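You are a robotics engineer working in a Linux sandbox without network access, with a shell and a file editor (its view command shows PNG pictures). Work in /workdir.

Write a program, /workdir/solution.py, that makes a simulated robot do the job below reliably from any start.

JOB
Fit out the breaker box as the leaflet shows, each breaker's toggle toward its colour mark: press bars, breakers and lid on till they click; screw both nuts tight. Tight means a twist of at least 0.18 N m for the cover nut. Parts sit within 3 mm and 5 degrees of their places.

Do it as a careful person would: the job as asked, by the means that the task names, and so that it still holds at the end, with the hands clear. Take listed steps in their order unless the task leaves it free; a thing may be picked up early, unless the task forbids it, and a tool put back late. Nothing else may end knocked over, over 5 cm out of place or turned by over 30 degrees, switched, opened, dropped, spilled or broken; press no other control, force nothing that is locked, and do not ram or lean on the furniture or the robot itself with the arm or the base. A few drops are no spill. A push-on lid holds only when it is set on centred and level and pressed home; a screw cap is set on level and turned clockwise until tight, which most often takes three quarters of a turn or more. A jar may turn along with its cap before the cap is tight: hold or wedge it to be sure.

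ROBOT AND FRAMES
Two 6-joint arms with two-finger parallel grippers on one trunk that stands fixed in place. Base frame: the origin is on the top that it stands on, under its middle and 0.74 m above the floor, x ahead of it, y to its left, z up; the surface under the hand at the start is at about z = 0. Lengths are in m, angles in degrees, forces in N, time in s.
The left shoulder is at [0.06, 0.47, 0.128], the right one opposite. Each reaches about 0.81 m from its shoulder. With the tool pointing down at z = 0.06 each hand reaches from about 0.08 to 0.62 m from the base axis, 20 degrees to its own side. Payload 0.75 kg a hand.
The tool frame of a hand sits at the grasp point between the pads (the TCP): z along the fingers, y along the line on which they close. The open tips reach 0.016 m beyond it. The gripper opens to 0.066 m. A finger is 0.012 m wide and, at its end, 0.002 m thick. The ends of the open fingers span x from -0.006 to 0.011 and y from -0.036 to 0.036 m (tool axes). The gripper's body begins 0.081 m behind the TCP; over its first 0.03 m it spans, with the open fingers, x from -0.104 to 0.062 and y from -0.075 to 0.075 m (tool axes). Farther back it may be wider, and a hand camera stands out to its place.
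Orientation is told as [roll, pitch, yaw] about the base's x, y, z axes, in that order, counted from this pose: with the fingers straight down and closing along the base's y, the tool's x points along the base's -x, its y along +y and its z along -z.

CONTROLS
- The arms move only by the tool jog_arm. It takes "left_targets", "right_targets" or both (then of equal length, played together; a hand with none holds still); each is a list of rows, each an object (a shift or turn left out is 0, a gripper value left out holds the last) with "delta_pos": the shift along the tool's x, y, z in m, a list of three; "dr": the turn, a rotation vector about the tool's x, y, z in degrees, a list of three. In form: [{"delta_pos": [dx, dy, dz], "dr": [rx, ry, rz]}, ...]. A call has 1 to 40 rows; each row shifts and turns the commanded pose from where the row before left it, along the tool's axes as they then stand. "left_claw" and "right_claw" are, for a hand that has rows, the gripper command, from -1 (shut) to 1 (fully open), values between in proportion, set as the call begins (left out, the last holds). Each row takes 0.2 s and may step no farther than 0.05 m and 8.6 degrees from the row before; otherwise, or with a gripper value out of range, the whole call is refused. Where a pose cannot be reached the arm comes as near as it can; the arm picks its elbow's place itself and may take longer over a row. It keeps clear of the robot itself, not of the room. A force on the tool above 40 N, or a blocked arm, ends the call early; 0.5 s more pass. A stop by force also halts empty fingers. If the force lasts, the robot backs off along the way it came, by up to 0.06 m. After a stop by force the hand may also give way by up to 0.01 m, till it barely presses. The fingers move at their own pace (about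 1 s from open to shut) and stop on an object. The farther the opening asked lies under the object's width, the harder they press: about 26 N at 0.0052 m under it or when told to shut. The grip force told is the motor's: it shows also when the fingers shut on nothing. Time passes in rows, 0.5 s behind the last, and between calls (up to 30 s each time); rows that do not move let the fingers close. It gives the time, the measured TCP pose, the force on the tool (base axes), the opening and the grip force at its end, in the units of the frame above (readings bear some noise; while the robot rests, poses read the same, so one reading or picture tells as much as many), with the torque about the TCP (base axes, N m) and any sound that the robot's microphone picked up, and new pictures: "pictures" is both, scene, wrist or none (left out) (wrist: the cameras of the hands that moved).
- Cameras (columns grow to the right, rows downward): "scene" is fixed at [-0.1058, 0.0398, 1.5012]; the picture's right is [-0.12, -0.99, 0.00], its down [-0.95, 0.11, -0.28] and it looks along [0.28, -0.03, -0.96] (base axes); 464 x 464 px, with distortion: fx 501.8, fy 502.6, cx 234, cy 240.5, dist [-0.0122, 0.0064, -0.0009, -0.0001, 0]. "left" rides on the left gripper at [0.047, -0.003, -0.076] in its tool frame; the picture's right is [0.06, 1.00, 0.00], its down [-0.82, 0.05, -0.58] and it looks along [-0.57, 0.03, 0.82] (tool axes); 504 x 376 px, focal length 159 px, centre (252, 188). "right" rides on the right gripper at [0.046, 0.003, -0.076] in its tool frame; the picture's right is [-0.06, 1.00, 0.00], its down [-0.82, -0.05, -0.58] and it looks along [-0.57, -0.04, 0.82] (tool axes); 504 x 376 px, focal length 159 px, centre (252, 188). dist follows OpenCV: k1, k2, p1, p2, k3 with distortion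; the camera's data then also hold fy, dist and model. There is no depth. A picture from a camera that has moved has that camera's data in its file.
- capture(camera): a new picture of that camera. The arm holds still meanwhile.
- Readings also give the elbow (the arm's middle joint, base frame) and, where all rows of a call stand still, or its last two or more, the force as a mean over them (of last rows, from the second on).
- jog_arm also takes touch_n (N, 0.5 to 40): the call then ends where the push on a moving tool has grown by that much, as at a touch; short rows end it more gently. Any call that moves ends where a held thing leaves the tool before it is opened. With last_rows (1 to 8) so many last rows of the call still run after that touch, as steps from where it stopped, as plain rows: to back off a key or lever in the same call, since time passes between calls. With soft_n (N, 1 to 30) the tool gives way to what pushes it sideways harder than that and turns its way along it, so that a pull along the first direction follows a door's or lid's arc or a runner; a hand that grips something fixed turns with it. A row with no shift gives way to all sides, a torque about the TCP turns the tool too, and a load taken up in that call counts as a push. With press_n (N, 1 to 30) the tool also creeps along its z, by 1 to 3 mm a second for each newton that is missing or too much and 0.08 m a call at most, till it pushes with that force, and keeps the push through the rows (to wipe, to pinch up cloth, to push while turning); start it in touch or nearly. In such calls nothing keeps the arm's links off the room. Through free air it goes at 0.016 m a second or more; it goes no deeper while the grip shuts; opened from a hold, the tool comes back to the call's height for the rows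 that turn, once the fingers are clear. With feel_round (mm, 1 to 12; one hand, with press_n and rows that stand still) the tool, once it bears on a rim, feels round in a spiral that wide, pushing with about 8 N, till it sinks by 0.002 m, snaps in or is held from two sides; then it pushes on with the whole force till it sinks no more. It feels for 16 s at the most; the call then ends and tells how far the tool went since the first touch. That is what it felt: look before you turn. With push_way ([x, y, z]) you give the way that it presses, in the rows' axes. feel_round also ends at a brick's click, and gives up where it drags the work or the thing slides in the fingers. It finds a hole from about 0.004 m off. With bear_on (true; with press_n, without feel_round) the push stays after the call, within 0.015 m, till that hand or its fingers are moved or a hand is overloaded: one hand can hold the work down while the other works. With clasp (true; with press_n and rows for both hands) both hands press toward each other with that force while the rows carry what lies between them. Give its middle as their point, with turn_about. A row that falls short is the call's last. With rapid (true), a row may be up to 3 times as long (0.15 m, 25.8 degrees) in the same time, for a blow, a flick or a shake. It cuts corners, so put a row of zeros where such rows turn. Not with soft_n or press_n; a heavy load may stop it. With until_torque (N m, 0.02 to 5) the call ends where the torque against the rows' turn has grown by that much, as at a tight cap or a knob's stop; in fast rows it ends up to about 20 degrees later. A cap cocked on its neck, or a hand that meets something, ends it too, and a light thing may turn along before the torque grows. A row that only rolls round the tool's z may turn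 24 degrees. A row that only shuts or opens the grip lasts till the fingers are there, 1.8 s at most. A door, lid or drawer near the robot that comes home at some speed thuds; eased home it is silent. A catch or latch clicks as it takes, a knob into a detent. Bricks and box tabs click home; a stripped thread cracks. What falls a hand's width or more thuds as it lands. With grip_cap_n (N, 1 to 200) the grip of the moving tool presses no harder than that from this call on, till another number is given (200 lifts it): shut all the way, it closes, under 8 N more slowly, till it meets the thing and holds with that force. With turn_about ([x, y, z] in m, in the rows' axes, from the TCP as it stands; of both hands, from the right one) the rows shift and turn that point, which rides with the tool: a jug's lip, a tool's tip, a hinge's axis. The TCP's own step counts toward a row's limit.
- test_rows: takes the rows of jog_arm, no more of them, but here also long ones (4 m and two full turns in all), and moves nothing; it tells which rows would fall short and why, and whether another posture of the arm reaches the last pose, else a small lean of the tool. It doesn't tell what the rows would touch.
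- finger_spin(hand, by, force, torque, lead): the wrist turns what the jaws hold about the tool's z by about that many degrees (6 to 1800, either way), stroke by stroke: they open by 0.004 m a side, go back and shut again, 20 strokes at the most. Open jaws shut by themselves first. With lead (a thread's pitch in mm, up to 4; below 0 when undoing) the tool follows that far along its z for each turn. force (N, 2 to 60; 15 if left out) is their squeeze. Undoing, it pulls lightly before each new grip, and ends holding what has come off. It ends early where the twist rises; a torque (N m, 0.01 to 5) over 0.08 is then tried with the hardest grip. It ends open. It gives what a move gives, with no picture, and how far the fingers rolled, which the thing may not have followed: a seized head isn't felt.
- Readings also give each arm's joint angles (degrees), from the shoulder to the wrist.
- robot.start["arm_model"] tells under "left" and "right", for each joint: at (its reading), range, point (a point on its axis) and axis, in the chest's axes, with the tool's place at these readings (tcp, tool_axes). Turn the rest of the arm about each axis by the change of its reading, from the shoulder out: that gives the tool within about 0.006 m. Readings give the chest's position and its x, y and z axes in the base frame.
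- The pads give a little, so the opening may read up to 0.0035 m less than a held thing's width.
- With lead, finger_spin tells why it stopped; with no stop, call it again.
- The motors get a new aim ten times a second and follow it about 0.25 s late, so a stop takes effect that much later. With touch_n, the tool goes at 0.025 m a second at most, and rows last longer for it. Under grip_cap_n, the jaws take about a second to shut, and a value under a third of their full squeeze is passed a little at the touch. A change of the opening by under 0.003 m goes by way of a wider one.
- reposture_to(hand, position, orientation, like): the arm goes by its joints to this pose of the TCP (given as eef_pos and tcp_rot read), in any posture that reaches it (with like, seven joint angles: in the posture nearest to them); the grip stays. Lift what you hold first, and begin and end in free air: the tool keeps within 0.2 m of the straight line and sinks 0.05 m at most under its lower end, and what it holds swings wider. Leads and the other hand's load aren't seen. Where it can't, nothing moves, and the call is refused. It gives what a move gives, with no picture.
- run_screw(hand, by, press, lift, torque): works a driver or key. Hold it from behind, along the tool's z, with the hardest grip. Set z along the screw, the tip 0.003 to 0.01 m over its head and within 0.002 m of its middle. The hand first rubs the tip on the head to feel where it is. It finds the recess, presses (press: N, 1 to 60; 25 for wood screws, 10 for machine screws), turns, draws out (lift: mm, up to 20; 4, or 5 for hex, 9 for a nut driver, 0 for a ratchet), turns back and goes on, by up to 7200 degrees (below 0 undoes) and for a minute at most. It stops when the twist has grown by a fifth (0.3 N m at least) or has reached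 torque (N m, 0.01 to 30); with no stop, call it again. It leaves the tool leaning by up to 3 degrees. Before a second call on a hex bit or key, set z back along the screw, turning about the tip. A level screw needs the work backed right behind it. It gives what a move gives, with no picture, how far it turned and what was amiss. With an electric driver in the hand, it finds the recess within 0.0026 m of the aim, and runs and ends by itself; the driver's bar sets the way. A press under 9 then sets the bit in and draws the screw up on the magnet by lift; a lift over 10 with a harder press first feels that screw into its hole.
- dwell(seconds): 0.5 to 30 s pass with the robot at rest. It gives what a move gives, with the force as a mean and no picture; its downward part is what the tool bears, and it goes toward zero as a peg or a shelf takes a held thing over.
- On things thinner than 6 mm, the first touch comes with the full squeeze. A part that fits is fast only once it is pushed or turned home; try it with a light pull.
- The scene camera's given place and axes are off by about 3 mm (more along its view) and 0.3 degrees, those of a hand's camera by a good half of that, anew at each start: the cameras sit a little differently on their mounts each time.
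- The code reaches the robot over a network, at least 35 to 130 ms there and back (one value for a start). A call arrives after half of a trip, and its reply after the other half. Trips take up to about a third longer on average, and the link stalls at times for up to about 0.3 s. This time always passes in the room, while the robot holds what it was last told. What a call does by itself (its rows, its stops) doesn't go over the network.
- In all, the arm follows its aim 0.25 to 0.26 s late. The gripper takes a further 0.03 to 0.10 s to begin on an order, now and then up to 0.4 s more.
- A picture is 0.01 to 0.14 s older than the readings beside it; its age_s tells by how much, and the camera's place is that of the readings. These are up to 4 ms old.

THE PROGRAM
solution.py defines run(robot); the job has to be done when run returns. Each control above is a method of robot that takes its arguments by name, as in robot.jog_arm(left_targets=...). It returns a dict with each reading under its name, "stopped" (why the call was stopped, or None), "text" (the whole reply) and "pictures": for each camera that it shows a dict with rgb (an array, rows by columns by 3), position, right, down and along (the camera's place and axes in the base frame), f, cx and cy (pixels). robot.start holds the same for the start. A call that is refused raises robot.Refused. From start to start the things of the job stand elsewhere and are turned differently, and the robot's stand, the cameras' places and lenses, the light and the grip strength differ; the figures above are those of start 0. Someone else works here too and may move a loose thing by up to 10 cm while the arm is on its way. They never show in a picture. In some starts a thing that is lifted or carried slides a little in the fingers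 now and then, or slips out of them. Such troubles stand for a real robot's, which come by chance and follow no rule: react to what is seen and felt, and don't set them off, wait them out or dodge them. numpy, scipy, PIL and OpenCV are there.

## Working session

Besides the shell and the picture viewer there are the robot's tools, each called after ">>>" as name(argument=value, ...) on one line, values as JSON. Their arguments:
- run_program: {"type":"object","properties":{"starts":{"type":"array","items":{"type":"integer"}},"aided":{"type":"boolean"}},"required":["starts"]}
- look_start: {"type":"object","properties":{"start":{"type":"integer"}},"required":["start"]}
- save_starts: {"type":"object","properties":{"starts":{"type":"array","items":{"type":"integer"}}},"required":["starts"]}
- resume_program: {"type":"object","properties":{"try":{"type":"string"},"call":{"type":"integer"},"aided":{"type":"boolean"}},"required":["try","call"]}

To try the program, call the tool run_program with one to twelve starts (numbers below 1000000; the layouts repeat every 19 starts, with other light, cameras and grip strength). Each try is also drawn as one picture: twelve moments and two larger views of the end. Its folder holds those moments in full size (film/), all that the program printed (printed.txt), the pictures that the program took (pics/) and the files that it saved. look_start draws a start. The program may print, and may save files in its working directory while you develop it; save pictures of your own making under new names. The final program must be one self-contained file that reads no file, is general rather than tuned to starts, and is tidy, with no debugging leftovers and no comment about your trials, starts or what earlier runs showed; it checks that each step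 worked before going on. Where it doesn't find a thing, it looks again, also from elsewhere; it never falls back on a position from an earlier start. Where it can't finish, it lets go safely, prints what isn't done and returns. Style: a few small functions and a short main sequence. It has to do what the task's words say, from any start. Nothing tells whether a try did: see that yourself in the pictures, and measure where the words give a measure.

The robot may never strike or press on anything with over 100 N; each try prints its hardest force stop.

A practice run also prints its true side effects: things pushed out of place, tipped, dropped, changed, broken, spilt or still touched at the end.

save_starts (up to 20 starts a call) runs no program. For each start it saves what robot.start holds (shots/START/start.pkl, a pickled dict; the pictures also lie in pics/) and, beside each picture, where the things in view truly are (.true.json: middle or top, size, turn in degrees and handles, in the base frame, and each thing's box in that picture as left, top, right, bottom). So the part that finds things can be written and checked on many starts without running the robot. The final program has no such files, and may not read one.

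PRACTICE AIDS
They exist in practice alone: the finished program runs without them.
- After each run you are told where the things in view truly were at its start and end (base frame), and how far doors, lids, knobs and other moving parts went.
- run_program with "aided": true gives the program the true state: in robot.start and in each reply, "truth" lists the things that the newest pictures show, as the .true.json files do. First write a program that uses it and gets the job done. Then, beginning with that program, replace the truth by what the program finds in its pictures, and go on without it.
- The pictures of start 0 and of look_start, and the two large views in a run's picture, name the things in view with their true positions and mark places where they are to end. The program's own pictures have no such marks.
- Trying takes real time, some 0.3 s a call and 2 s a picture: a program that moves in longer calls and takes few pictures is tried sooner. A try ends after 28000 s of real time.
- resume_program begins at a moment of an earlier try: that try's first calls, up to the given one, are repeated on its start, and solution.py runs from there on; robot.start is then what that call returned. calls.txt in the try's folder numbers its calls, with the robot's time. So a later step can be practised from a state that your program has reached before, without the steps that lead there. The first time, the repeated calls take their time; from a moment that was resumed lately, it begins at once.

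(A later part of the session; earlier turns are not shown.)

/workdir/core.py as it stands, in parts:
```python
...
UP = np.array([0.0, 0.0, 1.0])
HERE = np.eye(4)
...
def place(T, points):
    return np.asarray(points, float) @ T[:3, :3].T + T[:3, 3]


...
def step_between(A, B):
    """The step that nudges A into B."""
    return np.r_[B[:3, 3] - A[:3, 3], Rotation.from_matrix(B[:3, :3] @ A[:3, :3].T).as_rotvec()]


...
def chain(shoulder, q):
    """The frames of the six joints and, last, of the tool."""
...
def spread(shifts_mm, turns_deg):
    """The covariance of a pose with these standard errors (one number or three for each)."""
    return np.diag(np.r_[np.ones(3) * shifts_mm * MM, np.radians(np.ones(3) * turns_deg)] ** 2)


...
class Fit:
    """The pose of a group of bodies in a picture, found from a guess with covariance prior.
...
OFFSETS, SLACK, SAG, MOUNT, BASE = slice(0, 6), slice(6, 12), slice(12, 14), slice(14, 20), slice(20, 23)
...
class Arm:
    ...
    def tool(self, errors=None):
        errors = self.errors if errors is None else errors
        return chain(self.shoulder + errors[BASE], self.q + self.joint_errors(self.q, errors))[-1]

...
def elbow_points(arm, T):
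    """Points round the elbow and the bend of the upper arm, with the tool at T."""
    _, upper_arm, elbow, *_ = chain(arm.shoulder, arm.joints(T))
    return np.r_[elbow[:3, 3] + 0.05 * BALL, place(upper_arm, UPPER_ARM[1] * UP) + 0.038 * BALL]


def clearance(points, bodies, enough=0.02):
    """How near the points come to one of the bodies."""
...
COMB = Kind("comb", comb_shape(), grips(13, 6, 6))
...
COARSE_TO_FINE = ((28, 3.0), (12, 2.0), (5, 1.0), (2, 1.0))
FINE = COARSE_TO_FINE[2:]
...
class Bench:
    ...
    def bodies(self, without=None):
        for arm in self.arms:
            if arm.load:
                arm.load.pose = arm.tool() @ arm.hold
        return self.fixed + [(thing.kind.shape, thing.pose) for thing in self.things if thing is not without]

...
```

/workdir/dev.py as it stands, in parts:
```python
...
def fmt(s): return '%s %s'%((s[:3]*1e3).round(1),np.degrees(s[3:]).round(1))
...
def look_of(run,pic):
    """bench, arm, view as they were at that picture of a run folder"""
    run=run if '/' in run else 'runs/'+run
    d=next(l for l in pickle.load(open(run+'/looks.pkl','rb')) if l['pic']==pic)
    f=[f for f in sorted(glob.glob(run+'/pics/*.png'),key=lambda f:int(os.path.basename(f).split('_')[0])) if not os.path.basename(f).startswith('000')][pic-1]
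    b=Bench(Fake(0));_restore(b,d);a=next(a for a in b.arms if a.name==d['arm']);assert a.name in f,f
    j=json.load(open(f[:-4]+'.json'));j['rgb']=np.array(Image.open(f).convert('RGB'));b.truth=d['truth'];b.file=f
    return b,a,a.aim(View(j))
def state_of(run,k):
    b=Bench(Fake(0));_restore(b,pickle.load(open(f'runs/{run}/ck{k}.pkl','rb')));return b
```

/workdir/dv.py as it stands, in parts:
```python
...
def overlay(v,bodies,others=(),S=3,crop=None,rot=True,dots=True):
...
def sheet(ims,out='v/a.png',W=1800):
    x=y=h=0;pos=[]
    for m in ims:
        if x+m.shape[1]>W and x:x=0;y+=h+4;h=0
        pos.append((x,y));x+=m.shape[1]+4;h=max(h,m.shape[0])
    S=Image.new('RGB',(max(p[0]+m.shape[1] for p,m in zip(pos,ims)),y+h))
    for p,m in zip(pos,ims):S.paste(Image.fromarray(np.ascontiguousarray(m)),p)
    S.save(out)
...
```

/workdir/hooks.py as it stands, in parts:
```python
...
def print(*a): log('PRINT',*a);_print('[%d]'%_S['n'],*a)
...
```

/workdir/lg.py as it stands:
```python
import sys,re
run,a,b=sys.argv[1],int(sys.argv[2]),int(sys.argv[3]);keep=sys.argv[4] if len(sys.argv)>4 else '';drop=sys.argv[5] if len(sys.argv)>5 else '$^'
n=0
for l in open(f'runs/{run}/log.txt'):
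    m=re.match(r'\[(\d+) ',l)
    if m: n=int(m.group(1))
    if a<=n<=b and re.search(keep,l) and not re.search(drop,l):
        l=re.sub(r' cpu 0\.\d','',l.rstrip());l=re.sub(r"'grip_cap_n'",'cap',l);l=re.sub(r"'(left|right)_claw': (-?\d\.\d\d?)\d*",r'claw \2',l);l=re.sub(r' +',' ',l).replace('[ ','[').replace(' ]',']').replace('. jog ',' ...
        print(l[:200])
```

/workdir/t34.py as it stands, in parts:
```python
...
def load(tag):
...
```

>>> run_program(starts=[41,43,44,45,46,47,48,49,50,51], aided=true)

```text
start 41: the program ran to its end; ended at 1472 s after 894 calls; force stops 0; side effects: none; picture: runs/025_start41/film.png
truly, at the start (base frame, m): busbar comb middle [0.51, 0.025, 0.024], turned -90.0 degrees; breaker box cover middle [0.369, 0.443, 0.045], turned -139.0 degrees; earth terminal bar middle [0.546, -0.241, 0.021], turned -22.0 degrees; neutral terminal bar middle [0.474, 0.15, 0.021], turned 83.0 degrees; main breaker block middle [0.202, -0.282, 0.046], turned 0.0 degrees; twenty amp breaker middle [0.445, -0.19, 0.046], turned -90.0 degrees; ten amp breaker middle [0.3, -0.31, 0.046], turned -90.0 degrees; sixteen amp breaker middle [0.3, -0.19, 0.046], turned -90.0 degrees; sixteen amp breaker middle [0.445, -0.31, 0.046], turned -90.0 degrees; twenty amp breaker middle [0.3, -0.37, 0.046], turned -90.0 degrees; ten amp breaker middle [0.445, -0.25, 0.046], turned -90.0 degrees; sixteen amp breaker middle [0.3, -0.25, 0.046], turned -90.0 degrees; cover nut middle [0.521, 0.229, 0.019], turned 174.0 degrees; cover nut middle [0.535, -0.351, 0.019], turned 43.0 degrees; window lid middle [0.375, 0.237, 0.021], turned 0.0 degrees; breaker box back middle [0.315, 0.025, 0.052], turned -90.0 degrees
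truly, at the end (base frame, m): breaker box cover middle [0.315, 0.024, 0.059], turned 90.0 degrees; main breaker block middle [0.314, 0.088, 0.054], turned -90.0 degrees; twenty amp breaker middle [0.314, -0.012, 0.054], turned -91.0 degrees; ten amp breaker middle [0.314, 0.042, 0.054], turned -90.0 degrees; sixteen amp breaker middle [0.314, 0.006, 0.054], turned -90.0 degrees; sixteen amp breaker middle [0.314, 0.024, 0.054], turned -90.0 degrees; twenty amp breaker middle [0.314, 0.061, 0.054], turned -90.0 degrees; ten amp breaker middle [0.314, -0.03, 0.054], turned -91.0 degrees; sixteen amp breaker middle [0.314, -0.049, 0.054], turned -91.0 degrees; cover nut middle [0.314, 0.149, 0.09], turned -110.0 degrees; cover nut middle [0.314, -0.101, 0.09], turned -86.0 degrees; window lid middle [0.315, 0.024, 0.099], turned -90.0 degrees; breaker box back middle [0.314, 0.024, 0.052], turned -90.0 degrees
[283] Mishap: the blue breaker is no longer held as it was.
[466] Mishap: the red breaker is no longer held as it was.

start 43: the program ran to its end; ended at 1209 s after 780 calls; force stops 0; side effects: none; picture: runs/025_start43/film.png
truly, at the start (base frame, m): busbar comb middle [0.46, 0.075, 0.024], turned -90.0 degrees; breaker box cover middle [0.428, 0.459, 0.044], turned -4.0 degrees; earth terminal bar middle [0.427, -0.101, 0.021], turned -174.0 degrees; neutral terminal bar middle [0.406, -0.051, 0.021], turned 107.0 degrees; main breaker block middle [0.264, -0.47, 0.037], turned -92.0 degrees; twenty amp breaker middle [0.395, -0.14, 0.046], turned -90.0 degrees; ten amp breaker middle [0.25, -0.26, 0.046], turned -90.0 degrees; sixteen amp breaker middle [0.25, -0.14, 0.046], turned -90.0 degrees; sixteen amp breaker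 middle [0.395, -0.26, 0.046], turned -90.0 degrees; twenty amp breaker middle [0.25, -0.32, 0.046], turned -90.0 degrees; ten amp breaker middle [0.395, -0.2, 0.046], turned -90.0 degrees; sixteen amp breaker middle [0.25, -0.2, 0.046], turned -90.0 degrees; cover nut middle [0.494, 0.004, 0.019], turned -24.0 degrees; cover nut middle [0.474, -0.157, 0.019], turned 18.0 degrees; window lid middle [0.325, 0.287, 0.021], turned 0.0 degrees; breaker box work board middle [0.325, 0.075, 0.01], turned -90.0 degrees
truly, at the end (base frame, m): breaker box cover middle [0.264, 0.074, 0.059], turned -90.0 degrees; main breaker block middle [0.264, 0.138, 0.054], turned -90.0 degrees; twenty amp breaker middle [0.264, 0.038, 0.054], turned -90.0 degrees; ten amp breaker middle [0.264, 0.02, 0.054], turned -90.0 degrees; sixteen amp breaker middle [0.264, 0.056, 0.054], turned -90.0 degrees; sixteen amp breaker middle [0.264, 0.002, 0.054], turned -90.0 degrees; twenty amp breaker middle [0.264, 0.111, 0.054], turned -90.0 degrees; ten amp breaker middle [0.264, 0.093, 0.054], turned -90.0 degrees; sixteen amp breaker middle [0.264, 0.075, 0.054], turned -90.0 degrees; cover nut middle [0.264, 0.2, 0.09], turned 20.0 degrees; cover nut middle [0.264, -0.05, 0.09], turned -51.0 degrees; window lid middle [0.264, 0.074, 0.099], turned -90.0 degrees; breaker box back middle [0.264, 0.075, 0.052], turned -90.0 degrees; breaker box work board middle [0.325, 0.075, 0.01], turned -90.0 degrees
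[291] Mishap: the yellow breaker has slid in the fingers.
[736] Mishap: the lid is not where it was.

start 44: the program ran to its end; ended at 939 s after 592 calls; force stops 0; side effects: none; picture: runs/025_start44/film.png
truly, at the start (base frame, m): busbar comb middle [0.46, 0.075, 0.024], turned -90.0 degrees; breaker box cover middle [0.349, 0.523, 0.045], turned 73.0 degrees; earth terminal bar middle [0.396, 0.016, 0.021], turned -70.0 degrees; neutral terminal bar middle [0.457, 0.255, 0.021], turned 152.0 degrees; main breaker block middle [0.217, -0.459, 0.037], turned 51.0 degrees; twenty amp breaker middle [0.395, -0.14, 0.046], turned -90.0 degrees; ten amp breaker middle [0.25, -0.26, 0.046], turned -90.0 degrees; sixteen amp breaker middle [0.25, -0.14, 0.046], turned -90.0 degrees; sixteen amp breaker middle [0.395, -0.26, 0.046], turned -90.0 degrees; twenty amp breaker middle [0.25, -0.32, 0.046], turned -90.0 degrees; ten amp breaker middle [0.395, -0.2, 0.046], turned -90.0 degrees; sixteen amp breaker middle [0.25, -0.2, 0.046], turned -90.0 degrees; cover nut middle [0.396, 0.213, 0.019], turned 110.0 degrees; cover nut middle [0.481, -0.225, 0.019], turned 54.0 degrees; window lid middle [0.325, 0.287, 0.021], turned 0.0 degrees; breaker box back middle [0.265, 0.075, 0.052], turned -90.0 degrees
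truly, at the end (base frame, m): breaker box cover middle [0.262, 0.074, 0.059], turned 90.0 degrees; main breaker block middle [0.261, 0.137, 0.054], turned -90.0 degrees; twenty amp breaker middle [0.261, 0.037, 0.054], turned -90.0 degrees; ten amp breaker middle [0.261, 0.019, 0.054], turned -90.0 degrees; sixteen amp breaker middle [0.261, 0.0, 0.054], turned -90.0 degrees; sixteen amp breaker middle [0.261, 0.073, 0.054], turned -90.0 degrees; twenty amp breaker middle [0.261, 0.11, 0.054], turned -90.0 degrees; ten amp breaker middle [0.261, 0.091, 0.054], turned -90.0 degrees; sixteen amp breaker middle [0.261, 0.055, 0.054], turned -90.0 degrees; cover nut middle [0.261, 0.198, 0.09], turned -84.0 degrees; cover nut middle [0.261, -0.052, 0.09], turned 28.0 degrees; window lid middle [0.262, 0.074, 0.099], turned -90.0 degrees; breaker box back middle [0.261, 0.073, 0.052], turned -90.0 degrees; breaker box work board middle [0.322, 0.073, 0.01], turned -90.0 degrees

start 45: the program ran to its end; ended at 1099 s after 674 calls; force stops 0; side effects: none; picture: runs/025_start45/film.png
truly, at the start (base frame, m): busbar comb middle [0.51, 0.025, 0.024], turned -90.0 degrees; breaker box cover middle [0.315, 0.447, 0.045], turned 84.0 degrees; earth terminal bar middle [0.439, -0.038, 0.021], turned -95.0 degrees; neutral terminal bar middle [0.481, 0.061, 0.021], turned -84.0 degrees; main breaker block middle [0.277, -0.444, 0.043], turned -179.0 degrees; twenty amp breaker middle [0.445, -0.19, 0.046], turned -90.0 degrees; ten amp breaker middle [0.3, -0.31, 0.046], turned -90.0 degrees; sixteen amp breaker middle [0.3, -0.19, 0.046], turned -90.0 degrees; sixteen amp breaker middle [0.445, -0.31, 0.046], turned -90.0 degrees;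 twenty amp breaker middle [0.3, -0.37, 0.046], turned -90.0 degrees; ten amp breaker middle [0.445, -0.25, 0.046], turned -90.0 degrees; sixteen amp breaker middle [0.3, -0.25, 0.046], turned -90.0 degrees; cover nut middle [0.533, 0.139, 0.019], turned -14.0 degrees; cover nut middle [0.593, -0.255, 0.01], turned -35.0 degrees; window lid middle [0.472, 0.273, 0.021], turned -94.0 degrees; breaker box back middle [0.315, 0.025, 0.052], turned -90.0 degrees
truly, at the end (base frame, m): breaker box cover middle [0.314, 0.027, 0.059], turned 90.0 degrees; main breaker block middle [0.314, 0.09, 0.054], turned -90.0 degrees; twenty amp breaker middle [0.314, -0.01, 0.054], turned -90.0 degrees; ten amp breaker middle [0.314, 0.044, 0.054], turned -90.0 degrees; sixteen amp breaker middle [0.314, -0.047, 0.054], turned -90.0 degrees; sixteen amp breaker middle [0.314, 0.026, 0.054], turned -90.0 degrees; twenty amp breaker middle [0.314, 0.062, 0.054], turned -89.0 degrees; ten amp breaker middle [0.314, -0.029, 0.054], turned -90.0 degrees; sixteen amp breaker middle [0.314, 0.008, 0.054], turned -90.0 degrees; cover nut middle [0.314, 0.151, 0.09], turned -52.0 degrees; cover nut middle [0.314, -0.099, 0.09], turned -117.0 degrees; window lid middle [0.314, 0.027, 0.099], turned -90.0 degrees; breaker box back middle [0.314, 0.026, 0.052], turned -90.0 degrees

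start 46: the program ran to its end; ended at 1264 s after 751 calls; force stops 0; side effects: none; picture: runs/025_start46/film.png
truly, at the start (base frame, m): busbar comb middle [0.46, 0.075, 0.024], turned -90.0 degrees; breaker box cover middle [0.336, 0.469, 0.049], turned 167.0 degrees; earth terminal bar middle [0.457, 0.331, 0.021], turned -129.0 degrees; neutral terminal bar middle [0.476, 0.256, 0.021], turned -25.0 degrees; main breaker block middle [0.154, -0.174, 0.046], turned -178.0 degrees; twenty amp breaker middle [0.395, -0.14, 0.046], turned -90.0 degrees; ten amp breaker middle [0.25, -0.26, 0.046], turned -90.0 degrees; sixteen amp breaker middle [0.25, -0.14, 0.046], turned -90.0 degrees; sixteen amp breaker middle [0.395, -0.26, 0.046], turned -90.0 degrees; twenty amp breaker middle [0.25, -0.32, 0.046], turned -90.0 degrees; ten amp breaker middle [0.395, -0.2, 0.046], turned -90.0 degrees; sixteen amp breaker middle [0.25, -0.2, 0.046], turned -90.0 degrees; cover nut middle [0.39, 0.207, 0.019], turned 179.0 degrees; cover nut middle [0.478, -0.266, 0.019], turned 79.0 degrees; window lid middle [0.316, 0.307, 0.021], turned -154.0 degrees; breaker box work board middle [0.325, 0.075, 0.01], turned -90.0 degrees
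truly, at the end (base frame, m): breaker box cover middle [0.263, 0.076, 0.059], turned 90.0 degrees; main breaker block middle [0.263, 0.139, 0.054], turned -90.0 degrees; twenty amp breaker middle [0.263, 0.039, 0.054], turned -90.0 degrees; ten amp breaker middle [0.263, 0.021, 0.054], turned -90.0 degrees; sixteen amp breaker middle [0.263, 0.003, 0.054], turned -90.0 degrees; sixteen amp breaker middle [0.263, 0.057, 0.054], turned -91.0 degrees; twenty amp breaker middle [0.263, 0.112, 0.054], turned -90.0 degrees; ten amp breaker middle [0.263, 0.094, 0.054], turned -90.0 degrees; sixteen amp breaker middle [0.263, 0.076, 0.054], turned -90.0 degrees; cover nut middle [0.263, 0.201, 0.09], turned -129.0 degrees; cover nut middle [0.263, -0.049, 0.09], turned -57.0 degrees; window lid middle [0.263, 0.076, 0.099], turned -90.0 degrees; breaker box back middle [0.263, 0.076, 0.052], turned -90.0 degrees; breaker box work board middle [0.324, 0.076, 0.01], turned -90.0 degrees
[141] Mishap: stopped in row 16 (right hand): the arm was blocked; the commanded pose is now the measured one.
[158] Mishap: stopped in row 10 (right hand): the arm was blocked (upper arm on something outside); the commanded pose is now the measured one.
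[160] Mishap: stopped in row 6 (right hand): the arm was blocked (upper arm on something outside); the commanded pose is now the measured one.

start 47: the program ran to its end; ended at 1107 s after 707 calls; force stops 0; side effects: none; picture: runs/025_start47/film.png
truly, at the start (base frame, m): busbar comb middle [0.46, -0.025, 0.024], turned -90.0 degrees; breaker box cover middle [0.341, 0.365, 0.045], turned -15.0 degrees; earth terminal bar middle [0.417, -0.001, 0.021], turned -151.0 degrees; neutral terminal bar middle [0.349, -0.21, 0.021], turned -178.0 degrees; main breaker block middle [0.155, -0.322, 0.046], turned 27.0 degrees; twenty amp breaker middle [0.395, -0.24, 0.046], turned -90.0 degrees; ten amp breaker middle [0.25, -0.36, 0.046], turned -90.0 degrees; sixteen amp breaker middle [0.25, -0.24, 0.046], turned -90.0 degrees; sixteen amp breaker middle [0.395, -0.36, 0.046], turned -90.0 degrees; twenty amp breaker middle [0.25, -0.42, 0.046], turned -90.0 degrees; ten amp breaker middle [0.395, -0.3, 0.046], turned -90.0 degrees; sixteen amp breaker middle [0.25, -0.3, 0.046], turned -90.0 degrees; cover nut middle [0.207, 0.148, 0.019], turned -11.0 degrees; cover nut middle [0.388, -0.086, 0.019], turned -164.0 degrees; window lid middle [0.325, 0.187, 0.021], turned 0.0 degrees
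truly, at the end (base frame, m): breaker box cover middle [0.262, -0.026, 0.059], turned -90.0 degrees; main breaker block middle [0.263, 0.038, 0.054], turned -90.0 degrees; twenty amp breaker middle [0.263, 0.01, 0.054], turned -90.0 degrees; ten amp breaker middle [0.263, -0.081, 0.054], turned -90.0 degrees; sixteen amp breaker middle [0.263, -0.099, 0.054], turned -90.0 degrees; sixteen amp breaker middle [0.263, -0.044, 0.054], turned -90.0 degrees; twenty amp breaker middle [0.263, -0.062, 0.054], turned -90.0 degrees; ten amp breaker middle [0.263, -0.008, 0.054], turned -90.0 degrees; sixteen amp breaker middle [0.263, -0.026, 0.054], turned -90.0 degrees; cover nut middle [0.263, 0.099, 0.09], turned 20.0 degrees; cover nut middle [0.263, -0.151, 0.09], turned -96.0 degrees; window lid middle [0.262, -0.026, 0.099], turned -90.0 degrees; breaker box back middle [0.263, -0.026, 0.052], turned -90.0 degrees

start 48: the program ran to its end; ended at 1208 s after 762 calls; force stops 0; side effects: none; picture: runs/025_start48/film.png
truly, at the start (base frame, m): busbar comb middle [0.46, 0.025, 0.024], turned -90.0 degrees; breaker box cover middle [0.396, 0.45, 0.043], turned 175.0 degrees; earth terminal bar middle [0.485, -0.153, 0.021], turned 61.0 degrees; neutral terminal bar middle [0.405, 0.07, 0.021], turned -90.0 degrees; main breaker block middle [0.449, -0.392, 0.046], turned 82.0 degrees; twenty amp breaker middle [0.395, -0.19, 0.046], turned -90.0 degrees; ten amp breaker middle [0.25, -0.31, 0.046], turned -90.0 degrees; sixteen amp breaker middle [0.25, -0.19, 0.046], turned -90.0 degrees; sixteen amp breaker middle [0.395, -0.31, 0.046], turned -90.0 degrees; twenty amp breaker middle [0.25, -0.37, 0.046], turned -90.0 degrees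; ten amp breaker middle [0.395, -0.25, 0.046], turned -90.0 degrees; sixteen amp breaker middle [0.25, -0.25, 0.046], turned -90.0 degrees; cover nut middle [0.203, 0.242, 0.019], turned -22.0 degrees; cover nut middle [0.42, -0.125, 0.019], turned 149.0 degrees; window lid middle [0.325, 0.237, 0.021], turned 0.0 degrees; breaker box work board middle [0.325, 0.025, 0.01], turned -90.0 degrees
truly, at the end (base frame, m): breaker box cover middle [0.261, 0.024, 0.059], turned 90.0 degrees; main breaker block middle [0.261, 0.088, 0.054], turned -90.0 degrees; twenty amp breaker middle [0.261, -0.012, 0.054], turned -90.0 degrees; ten amp breaker middle [0.261, -0.03, 0.054], turned -90.0 degrees; sixteen amp breaker middle [0.261, -0.048, 0.054], turned -90.0 degrees; sixteen amp breaker middle [0.261, 0.006, 0.054], turned -90.0 degrees; twenty amp breaker middle [0.261, 0.061, 0.054], turned -90.0 degrees; ten amp breaker middle [0.261, 0.043, 0.054], turned -90.0 degrees; sixteen amp breaker middle [0.261, 0.024, 0.054], turned -90.0 degrees; cover nut middle [0.261, 0.149, 0.09], turned 169.0 degrees; cover nut middle [0.261, -0.101, 0.09], turned 19.0 degrees; window lid middle [0.261, 0.024, 0.099], turned -90.0 degrees; breaker box back middle [0.261, 0.024, 0.052], turned -90.0 degrees; breaker box work board middle [0.322, 0.024, 0.01], turned -90.0 degrees

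start 49: the program ran to its end; ended at 1136 s after 682 calls; force stops 0; side effects: none; picture: runs/025_start49/film.png
truly, at the start (base frame, m): busbar comb middle [0.51, 0.025, 0.024], turned -90.0 degrees; breaker box cover middle [0.377, 0.436, 0.045], turned 35.0 degrees; earth terminal bar middle [0.476, 0.146, 0.021], turned -145.0 degrees; neutral terminal bar middle [0.457, 0.085, 0.021], turned -172.0 degrees; main breaker block middle [0.483, -0.423, 0.046], turned -91.0 degrees; twenty amp breaker middle [0.445, -0.19, 0.046], turned -90.0 degrees; ten amp breaker middle [0.3, -0.31, 0.046], turned -90.0 degrees; sixteen amp breaker middle [0.3, -0.19, 0.046], turned -90.0 degrees; sixteen amp breaker middle [0.445, -0.31, 0.046], turned -90.0 degrees; twenty amp breaker middle [0.3, -0.37, 0.046], turned -90.0 degrees; ten amp breaker middle [0.445, -0.25, 0.046], turned -90.0 degrees; sixteen amp breaker middle [0.3, -0.25, 0.046], turned -90.0 degrees; cover nut middle [0.455, 0.041, 0.019], turned 23.0 degrees; cover nut middle [0.438, -0.357, 0.019], turned 3.0 degrees; window lid middle [0.375, 0.237, 0.021], turned 0.0 degrees; breaker box back middle [0.315, 0.025, 0.052], turned -90.0 degrees
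truly, at the end (base frame, m): breaker box cover middle [0.312, 0.025, 0.059], turned -90.0 degrees; main breaker block middle [0.312, 0.089, 0.054], turned -90.0 degrees; twenty amp breaker middle [0.312, -0.011, 0.054], turned -90.0 degrees; ten amp breaker middle [0.312, -0.03, 0.054], turned -90.0 degrees; sixteen amp breaker middle [0.312, 0.007, 0.054], turned -90.0 degrees; sixteen amp breaker middle [0.312, -0.048, 0.054], turned -90.0 degrees; twenty amp breaker middle [0.312, 0.061, 0.054], turned -90.0 degrees; ten amp breaker middle [0.312, 0.043, 0.054], turned -90.0 degrees; sixteen amp breaker middle [0.312, 0.025, 0.054], turned -90.0 degrees; cover nut middle [0.312, 0.15, 0.09], turned -171.0 degrees; cover nut middle [0.312, -0.1, 0.09], turned 7.0 degrees; window lid middle [0.312, 0.025, 0.099], turned -90.0 degrees; breaker box back middle [0.312, 0.025, 0.052], turned -90.0 degrees

start 50: the program ran to its end; ended at 1273 s after 721 calls; force stops 0; side effects: none; picture: runs/025_start50/film.png
truly, at the start (base frame, m): busbar comb middle [0.51, 0.025, 0.024], turned -90.0 degrees; breaker box cover middle [0.359, 0.468, 0.045], turned 74.0 degrees; earth terminal bar middle [0.529, -0.237, 0.021], turned -110.0 degrees; neutral terminal bar middle [0.455, -0.134, 0.021], turned 120.0 degrees; main breaker block middle [0.532, -0.344, 0.046], turned -7.0 degrees; twenty amp breaker middle [0.445, -0.19, 0.046], turned -90.0 degrees; ten amp breaker middle [0.3, -0.31, 0.046], turned -90.0 degrees; sixteen amp breaker middle [0.3, -0.19, 0.046], turned -90.0 degrees; sixteen amp breaker middle [0.445, -0.31, 0.046], turned -90.0 degrees; twenty amp breaker middle [0.3, -0.37, 0.046], turned -90.0 degrees; ten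 amp breaker middle [0.445, -0.25, 0.046], turned -90.0 degrees; sixteen amp breaker middle [0.3, -0.25, 0.046], turned -90.0 degrees; cover nut middle [0.54, -0.177, 0.019], turned -54.0 degrees; cover nut middle [0.525, -0.09, 0.019], turned 102.0 degrees; window lid middle [0.281, 0.263, 0.021], turned -180.0 degrees; breaker box back middle [0.315, 0.025, 0.052], turned -90.0 degrees
truly, at the end (base frame, m): busbar comb middle [0.472, 0.022, 0.012], turned -94.0 degrees; breaker box cover middle [0.359, 0.468, 0.045], turned 74.0 degrees; earth terminal bar middle [0.247, 0.074, 0.025], turned -90.0 degrees; neutral terminal bar middle [0.247, -0.026, 0.025], turned 90.0 degrees; main breaker block middle [0.315, 0.088, 0.054], turned -90.0 degrees; twenty amp breaker middle [0.315, -0.012, 0.054], turned -90.0 degrees; ten amp breaker middle [0.315, -0.03, 0.054], turned -90.0 degrees; sixteen amp breaker middle [0.315, -0.048, 0.054], turned -90.0 degrees; sixteen amp breaker middle [0.315, 0.024, 0.054], turned -90.0 degrees; twenty amp breaker middle [0.315, 0.061, 0.054], turned -90.0 degrees; ten amp breaker middle [0.315, 0.043, 0.054], turned -90.0 degrees; sixteen amp breaker middle [0.315, 0.006, 0.054], turned -90.0 degrees; cover nut middle [0.54, -0.177, 0.019], turned -54.0 degrees; cover nut middle [0.525, -0.09, 0.019], turned 102.0 degrees; window lid middle [0.281, 0.263, 0.021], turned 180.0 degrees; breaker box back middle [0.315, 0.024, 0.052], turned -90.0 degrees
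[368] Mishap: the comb has slid in the fingers.
[510] Mishap: no comb is to be seen.
[656] Mishap: no comb is to be seen.
))
                 ~~~~~~~~^^
  File "solution.py", line 1666, in _lk
    v=_look(s);_S['looks'].append(dict(_snap(_S['bench']),pic=_S['pic'],arm=s.name,pose=v.pose,truth=_S['truth']));log('look pic',_S['pic'],s.name,_p(s.tool()));return v
  File "solution.py", line 613, in look
    reply = self.robot.capture(camera=self.name)
  File "solution.py", line 1637, in call
    if _S['clock']-_S.get('tstep',0)>700: _S['tstep']=_S['clock'];raise TimeoutError('dev step cap')
                                                                  ^^^^^^^^^^^^^^^^^^^^^^^^^^^^^^^^^^
TimeoutError: dev step cap

start 51: the program ran to its end; ended at 928 s after 583 calls; force stops 0; side effects: none; picture: runs/025_start51/film.png
truly, at the start (base frame, m): busbar comb middle [0.46, 0.075, 0.024], turned -90.0 degrees; breaker box cover middle [0.386, 0.491, 0.045], turned 150.0 degrees; earth terminal bar middle [0.424, 0.15, 0.021], turned -116.0 degrees; neutral terminal bar middle [0.393, -0.064, 0.021], turned -62.0 degrees; main breaker block middle [0.485, -0.374, 0.043], turned 151.0 degrees; twenty amp breaker middle [0.395, -0.14, 0.046], turned -90.0 degrees; ten amp breaker middle [0.25, -0.26, 0.046], turned -90.0 degrees; sixteen amp breaker middle [0.25, -0.14, 0.046], turned -90.0 degrees; sixteen amp breaker middle [0.395, -0.26, 0.046], turned -90.0 degrees; twenty amp breaker middle [0.25, -0.32, 0.046], turned -90.0 degrees; ten amp breaker middle [0.395, -0.2, 0.046], turned -90.0 degrees; sixteen amp breaker middle [0.25, -0.2, 0.046], turned -90.0 degrees; cover nut middle [0.243, 0.299, 0.019], turned 157.0 degrees; cover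 nut middle [0.384, -0.317, 0.019], turned -106.0 degrees; window lid middle [0.398, 0.278, 0.021], turned -5.0 degrees; breaker box back middle [0.265, 0.075, 0.052], turned -90.0 degrees
truly, at the end (base frame, m): breaker box cover middle [0.264, 0.074, 0.059], turned 90.0 degrees; main breaker block middle [0.264, 0.138, 0.054], turned -90.0 degrees; twenty amp breaker middle [0.264, 0.038, 0.054], turned -90.0 degrees; ten amp breaker middle [0.264, 0.093, 0.054], turned -90.0 degrees; sixteen amp breaker middle [0.264, 0.056, 0.054], turned -90.0 degrees; sixteen amp breaker middle [0.264, 0.002, 0.054], turned -90.0 degrees; twenty amp breaker middle [0.264, 0.111, 0.054], turned -91.0 degrees; ten amp breaker middle [0.264, 0.02, 0.054], turned -90.0 degrees; sixteen amp breaker middle [0.264, 0.075, 0.054], turned -90.0 degrees; cover nut middle [0.264, 0.2, 0.09], turned 109.0 degrees; cover nut middle [0.264, -0.05, 0.09], turned 143.0 degrees; window lid middle [0.264, 0.074, 0.099], turned -90.0 degrees; breaker box back middle [0.264, 0.075, 0.052], turned -90.0 degrees; breaker box work board middle [0.325, 0.075, 0.01], turned -90.0 degrees
```

```bash
cd /workdir; python3 lg.py 025_start46 118 175 '' 'ident|sight|STOCK|settle' | head -90
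```

```text
[118 216] l 1 [479 249.5 58.7] F [-6 2 2] Tz -0.01 gap 23.9
[119 217] l 1 [480.3 249 58.7] F [-6 3 -1] Tz 0.0 gap 23.9
[120 217] look pic 41 left [486.3 266.4 60.1] yaw 155.2 tilt 0.3
[120 217] refit neutral bar 0.45 (0.45) [-0.3 0 -0.5] [-0 -0 -0.3] | true-est [-6.1 -12.8 -2.1] yaw 65 tilt 0
[121 219] l 4 [479.9 248.8 40.4] F [1 -1 4] Tz 0.0 gap 23.9
[122 220] l 1 [479.4 249.2 35.4] F [-5 2 1] Tz -0.01 gap 23.9
[123 221] l 3 {claw -1.0} [480.1 249.2 35.3] F [-5 1 1] Tz 0.0 gap 10.9
[124 223] l 8 [483 249.2 82.7] F [0 -1 -4] Tz -0.06 gap 10.9
[125 223] look pic 42 left [488.9 266.3 84.2] yaw 154.8 tilt 0.8
[125 223] < check_hold m-0.05 slid 2.4 far 0.44 | true-est [-6.4 -12.6 -0.2] yaw 65 tilt 0
[125 223] < pick_up True cpu 1.0
[125 223] > insert
[126 228] l 19 [194.3 14.1 74.9] F [0 -2 2] Tz 0.04 gap 10.9
[126 228] > take_aim
[127 228] look pic 43 left [205.3 36.1 76.2] yaw 90.0 tilt 1.0
[127 228] < check_hold m0.04 slid 0.0 far 0.34 | true-est [-7.5 -10.8 0.2] yaw 0 tilt 1
[128 230] l 1 [193 12.3 69.7] F [-1 5 0] Tz 0.0 gap 10.9
[129 231] l 1 [192.6 9.9 67.5] F [-1 7 -1] Tz 0.0 gap 10.9
[130 231] l 1 [191.8 11.7 65] F [1 -5 -0] Tz -0.02 gap 10.9
[131 232] l 2 [191.6 11.5 49.7] F [-0 -1 2] Tz 0.02 gap 10.9
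[131 232] > take_aim
[132 232] look pic 44 left [203 33.4 50.8] yaw 90.0 tilt 1.2
[132 232] < check_hold m0.12 slid 0.0 far 0.31 | true-est [-7.1 -10.6 0.2] yaw 0 tilt 1
[133 234] l 1 [193 12.3 45.3] F [1 -6 -0] Tz 0.01 gap 10.9
[134 235] l 1 [193.4 10.3 46.1] F [-1 4 -2] Tz 0.04 gap 10.9
[135 236] l 1 [192.6 10.9 45.7] F [1 -3 -1] Tz -0.03 gap 10.9
[136 238] l 6 [192.1 10.7 39.1] F [0 2 8] Tz 0.03 gap 10.9 HEARD snap
[136 238] < sink h 0.0 off [-0.1 -0.3 -0.5] [-0.1 0.1 -0.1]
[137 238] l 1 [192.2 10.6 39.1] F [-2 8 4] Tz 0.02 gap 10.9
[137 238] > let_go
[138 240] l 3 {claw -0.48} [191.2 10.7 36.5] F [0 0 2] Tz 0.0 gap 16.7
[139 242] l 5 [192.2 8.9 73.6] F [0 0 -4] Tz 0.03 gap 16.7
[139 242] < insert None
[139 242] ==== STEP 2 main block open 0 cpu 87
[139 242] < plan main block right cost 2.5 lean 35 w 45 final True from [159.6 -163 9.5] yaw -88.4 tilt 0.9 to [271.7 150.5 16.4] yaw -0.0 tilt 0.0
[139 242] > pick_up
[140 247] l 20 [283.3 426.8 167.9] F [6 -1 1] Tz -0.01 gap 16.7
[141 251] r 30 {claw 0.84} [275.7 -335.1 146] F [-4 -1 -4] Tz 0.03 gap 61.1 STOPPED stopped in row 16 (right hand): the arm was blocked; the commanded pose is now the measured one
[141 251] !! pick_up stopped in row 16 (right hand): the arm was blocked; the commanded pose is now the measured one
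[141 251] PRINT Mishap: stopped in row 16 (right hand): the arm was blocked; the commanded pose is now the measured one.
[141 251] > get_clear
[142 252] r 3 {claw 1.0} [275.3 -335.8 146.4] F [-2 -2 -2] Tz 0.04 gap 66.0
[143 254] r 6 [277.4 -334.6 197.5] F [6 7 -6] Tz 0.0 gap 66.0
[143 254] > take_stock [0.28 -0.32 0.14]
[144 257] r 11 {claw 1.0} [277.2 -109 170.4] F [-5 -8 -4] Tz 0.03 gap 66.0
[145 257] look pic 45 right [279.5 -93.4 170.1] yaw -90.1 tilt 2.2
[146 260] r 10 {claw 1.0} [448.9 -216.3 152] F [-9 -5 -2] Tz -0.05 gap 66.0
[147 260] look pic 46 right [454 -201.9 151.8] yaw -90.1 tilt 0.4
[148 262] r 9 {claw 1.0} [278.2 -215.7 151.7] F [5 7 2] Tz 0.05 gap 66.0
[149 262] look pic 47 right [280.8 -199.8 151.1] yaw -89.8 tilt 0.4
[150 264] r 7 {claw 1.0} [273.3 -331.6 150.8] F [6 5 2] Tz -0.03 gap 66.0
[151 264] look pic 48 right [276.9 -315.4 150] yaw -90.2 tilt 0.1
[152 267] r 9 {claw 1.0} [441.9 -329.2 149.8] F [-9 -2 -3] Tz -0.03 gap 66.0
[153 267] look pic 49 right [447.6 -315.2 149.4] yaw -89.9 tilt 0.3
[154 269] r 7 {claw 1.0} [445 -436.8 149.8] F [10 1 1] Tz -0.07 gap 66.0
[155 269] look pic 50 right [451.5 -423.8 149.4] yaw -90.1 tilt 0.2
[156 272] r 9 {claw 1.0} [274.5 -438.7 150] F [7 1 0] Tz 0.02 gap 66.0
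[157 272] look pic 51 right [280.4 -423.5 149.2] yaw -89.5 tilt 0.1
[157 272] < search []
[157 272] < search []
[157 272] < take_stock missing []
[157 272] < plan main block right cost 2.5 lean 35 w 45 final True from [159.6 -163 9.5] yaw -88.4 tilt 0.9 to [271.7 150.5 16.4] yaw -0.0 tilt 0.0
[157 272] > pick_up
[158 276] r 17 {claw 0.84} [271.6 -339.2 139.6] F [-2 -1 -2] Tz 0.03 gap 61.1 STOPPED stopped in row 10 (right hand): the arm was blocked (upper arm on something outside); the commanded pose is now th
[158 276] !! pick_up stopped in row 10 (right hand): the arm was blocked (upper arm on something outside); the commanded pose is now the measured one
[158 276] PRINT Mishap: stopped in row 10 (right hand): the arm was blocked (upper arm on something outside); the commanded pose is now the measured one.
[158 276] > get_clear
[159 278] r 3 {claw 1.0} [271.7 -339.2 139.8] F [-0 -1 -1] Tz 0.01 gap 66.0
[160 280] r 6 [273.2 -338.5 187.6] F [1 1 -0] Tz -0.01 gap 66.0 STOPPED stopped in row 6 (right hand): the arm was blocked (upper arm on something outside); the commanded pose is now the measured one
[160 280] !! get_clear stopped in row 6 (right hand): the arm was blocked (upper arm on something outside); the commanded pose is now the measured one
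[160 280] PRINT Mishap: stopped in row 6 (right hand): the arm was blocked (upper arm on something outside); the commanded pose is now the measured one.
[160 280] > get_clear
[161 281] r 3 {claw 1.0} [273.3 -338.5 187.5] F [0 0 1] Tz 0.01 gap 66.0
[162 283] r 6 [272 -338.1 241.2] F [1 0 -4] Tz -0.01 gap 66.0
[162 283] > take_stock [0.28 -0.32 0.19]
[163 286] r 11 {claw 1.0} [319.2 -139.4 157.4] F [-5 -8 -4] Tz 0.01 gap 66.0
[164 286] look pic 52 right [322.2 -123.9 157] yaw -89.8 tilt 0.6
[165 289] r 9 {claw 1.0} [426.9 -245.6 155.3] F [-5 -3 -1] Tz 0.0 gap 66.0
[166 289] look pic 53 right [431.9 -231.1 155.1] yaw -90.3 tilt 0.9
[167 291] r 7 {claw 1.0} [318.8 -246.3 150.3] F [6 5 1] Tz 0.02 gap 66.0
[168 291] look pic 54 right [322.3 -230.7 149.7] yaw -90.0 tilt 0.2
[169 293] r 7 {claw 1.0} [314.5 -357.5 150.3] F [6 3 2] Tz -0.03 gap 66.0
[170 293] look pic 55 right [319.2 -342 149.6] yaw -89.9 tilt 0.5
[171 296] r 7 {claw 1.0} [422.2 -357.3 154] F [-7 -4 -2] Tz 0.01 gap 66.0
[172 296] look pic 56 right [427.9 -343.3 153.5] yaw -90.1 tilt 0.2
[173 298] r 7 {claw 1.0} [422.5 -468.3 147.6] F [9 0 2] Tz -0.05 gap 66.0
[174 298] look pic 57 right [429.2 -455.5 147.1] yaw -89.8 tilt 0.2
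[175 300] r 7 {claw 1.0} [311.7 -467.8 146.3] F [7 -0 0] Tz 0.03 gap 66.0
```

```bash
cd /workdir; python3 lg.py 025_start50 356 385 '' 'ident|STOCK' | head -70
```

```text
[356 577] r 17 [281.6 -435.7 171.1] F [6 1 1] Tz -0.08 gap 50.2
[357 582] l 21 {claw -0.45} [508.6 21.5 81.4] F [2 -2 2] Tz -0.06 gap 17.8
[358 582] look pic 89 left [520.1 29.2 88] yaw 91.5 tilt 30.5
[358 582] refit comb 0.60 (0.60) [-0.2 0.3 -0.6] [-0.3 -1.9 -0] | true-est [-8.4 -1.4 2] yaw 0 tilt 0
[359 583] l 1 [506.4 21.7 76.3] F [-13 10 -2] Tz 0.08 gap 17.8
[360 584] l 2 [505.4 21.7 51.1] F [3 -2 3] Tz -0.07 gap 17.8
[361 585] l 1 [507.5 18.3 57.7] F [-4 3 -4] Tz 0.01 gap 17.8
[362 586] l 1 [506.7 19.5 56.8] F [6 -5 -1] Tz 0.09 gap 17.8
[362 586] < settle False [0.3 -0.7 -0.1] [-0 -0.2 -0.2]
[363 586] look pic 90 left [518.6 27.3 63.3] yaw 89.7 tilt 30.0
[363 586] refit comb 0.51 (0.51) [0.6 0.1 1.3] [0.1 0.1 0.2] | true-est [-9 -1.5 0.7] yaw 0 tilt 0
[364 588] l 4 [506.1 20 37.6] F [2 -2 2] Tz -0.07 gap 17.8
[365 589] l 1 [506.4 20 32.3] F [12 -10 -1] Tz -0.06 gap 17.8
[366 590] l 3 {claw -1.0} [506.3 20 32.5] F [11 -8 -0] Tz -0.05 gap 4.9
[367 592] l 8 [506.1 21.4 79.7] F [1 -1 -4] Tz 0.03 gap 4.9
[368 592] look pic 91 left [517.6 29.1 86.3] yaw 90.3 tilt 30.4
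[368 592] < check_hold m-0.05 slid 9.8 far 0.38 | true-est [-7.3 -1.5 -9.2] yaw 0 tilt 1
[368 592] !! pick_up the comb has slid in the fingers
[368 592] PRINT Mishap: the comb has slid in the fingers.
[368 592] > get_clear
[368 592] > set_down
[369 595] l 7 [509.9 21.9 60.3] F [3 -2 1] Tz -0.07 gap 4.9
[370 596] l 4 [508 21 40.7] F [-5 4 6] Tz 0.02 gap 4.9
[371 598] l 6 [508.7 19.8 40.8] F [2 1 11] Tz -0.07 gap 4.9
[372 600] l 3 [509 19.4 40.8] F [-4 5 14] Tz -0.1 gap 4.9
[372 600] < sink h 20.6 off [1.7 -2 20.6] [-1 -0.3 0.3]
[373 600] l 1 [509.5 18.3 40.8] F [5 -3 11] Tz -0.06 gap 4.9
[373 600] > let_go
[374 602] l 3 {claw -0.51} [508.9 19.2 35.8] F [0 -0 2] Tz 0.01 gap 15.9
[375 604] l 5 [507.8 19.9 66.3] F [0 1 -4] Tz 0.04 gap 15.9
[375 604] > take_stock [0.52 0.03 0.09]
[376 606] l 8 {claw 1.0} [440.8 -20.9 149.2] F [0 0 -4] Tz -0.05 gap 65.6
[377 606] look pic 92 left [450.1 -13.6 149.9] yaw 88.4 tilt 20.9
[378 608] l 7 {claw 1.0} [444.5 94.7 154.7] F [10 -11 2] Tz -0.03 gap 65.6
[379 608] look pic 93 left [451.2 100.5 155.2] yaw 90.1 tilt 0.7
[380 610] l 7 {claw 1.0} [444.6 204.4 153.7] F [8 -8 1] Tz 0.05 gap 65.6
[381 610] look pic 94 left [449 209 153.3] yaw 90.2 tilt 0.4
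[382 614] l 16 [285.1 442 175.5] F [6 -1 1] Tz -0.02 gap 65.6
[383 620] r 22 {claw 1.0} [439.7 53.9 152.1] F [-9 -11 -3] Tz -0.02 gap 65.9
[384 620] look pic 95 right [446 65.2 142.6] yaw -85.1 tilt 32.1
[385 622] r 7 {claw 1.0} [440.7 -48.9 159.2] F [0 1 -5] Tz 0.02 gap 65.9
```

```bash
cd /workdir; cat > t69.py <<'E'
from dev import *
b,a,v=look_of('025_start50',91);b.bodies();th=a.load
others, axes = b.bodies(th), np.kron(np.eye(2), a.tool()[:3, :3])
F=[Fit(v, [(th.kind.shape, HERE)], th.pose, axes @ spread((slide, 0.6, slide), (0.6, tilt, 0.6)) @ axes.T, others, passes)
        for slide, tilt, passes in ((0.05, 0.1, FINE), (2.5, 3.0, FINE), (8.0, 2.0, COARSE_TO_FINE))]
for f in F: print(f.score,f.count,fmt(step_between(th.pose,f.pose)))
sheet([overlay(v,[(COMB.shape,f.pose)],others,2) for f in (F[0],F[2])],W=2100)
M=pickle.load(open('runs/025_start46/moves.pkl','rb'));b=state_of('025_start46',2);a=b.arms[1]
for m in M:
    if m['stop'] and 'blocked' in m['stop']:
        a.q=m['q1'];T=a.tool();print(np.degrees(a.q),T[:3,3],clearance(elbow_points(a,T),b.fixed),[f[:3,3] for f in chain(a.shoulder,a.q)[2:5:2]],place(chain(a.shoulder,a.q)[1],.3*UP))
print(b.box[:3,3],a.errors[BASE],np.degrees(a.errors[OFFSETS]))
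E
python3 t69.py
```

```text
0.16444534 126 [-0.1  0.  -0. ] [ 0.  -0.  -0.1]
0.16498382 123 [-0.1 -0.  -0. ] [ 0.1 -0.  -0.1]
0.3820597 73 [-1.1 -0.8  9.7] [ 1.8 -0.5  0.1]
[ 41.09 -23.95  40.86 -12.83  64.52 -33.14] [ 0.28 -0.32  0.14] -0.006837536126204635 [array([ 0.01, -0.51,  0.43]), array([ 0.23, -0.33,  0.34])] [-0.03 -0.55  0.4 ]
[ 39.99 -24.25  42.14 -11.47  64.05 -81.78] [ 0.27 -0.32  0.14] -0.005980517946275188 [array([ 0.01, -0.51,  0.43]), array([ 0.23, -0.33,  0.33])] [-0.03 -0.55  0.4 ]
[ 39.94 -24.34  32.57 -10.7   76.2  -83.48] [ 0.28 -0.32  0.19] -0.006177061351346436 [array([ 0.01, -0.51,  0.43]), array([ 0.23, -0.32,  0.38])] [-0.03 -0.55  0.4 ]
[0.27 0.09 0.01] [0.   0.01 0.  ] [-0.67 -0.1   0.21  2.03 -1.79  1.06]
```

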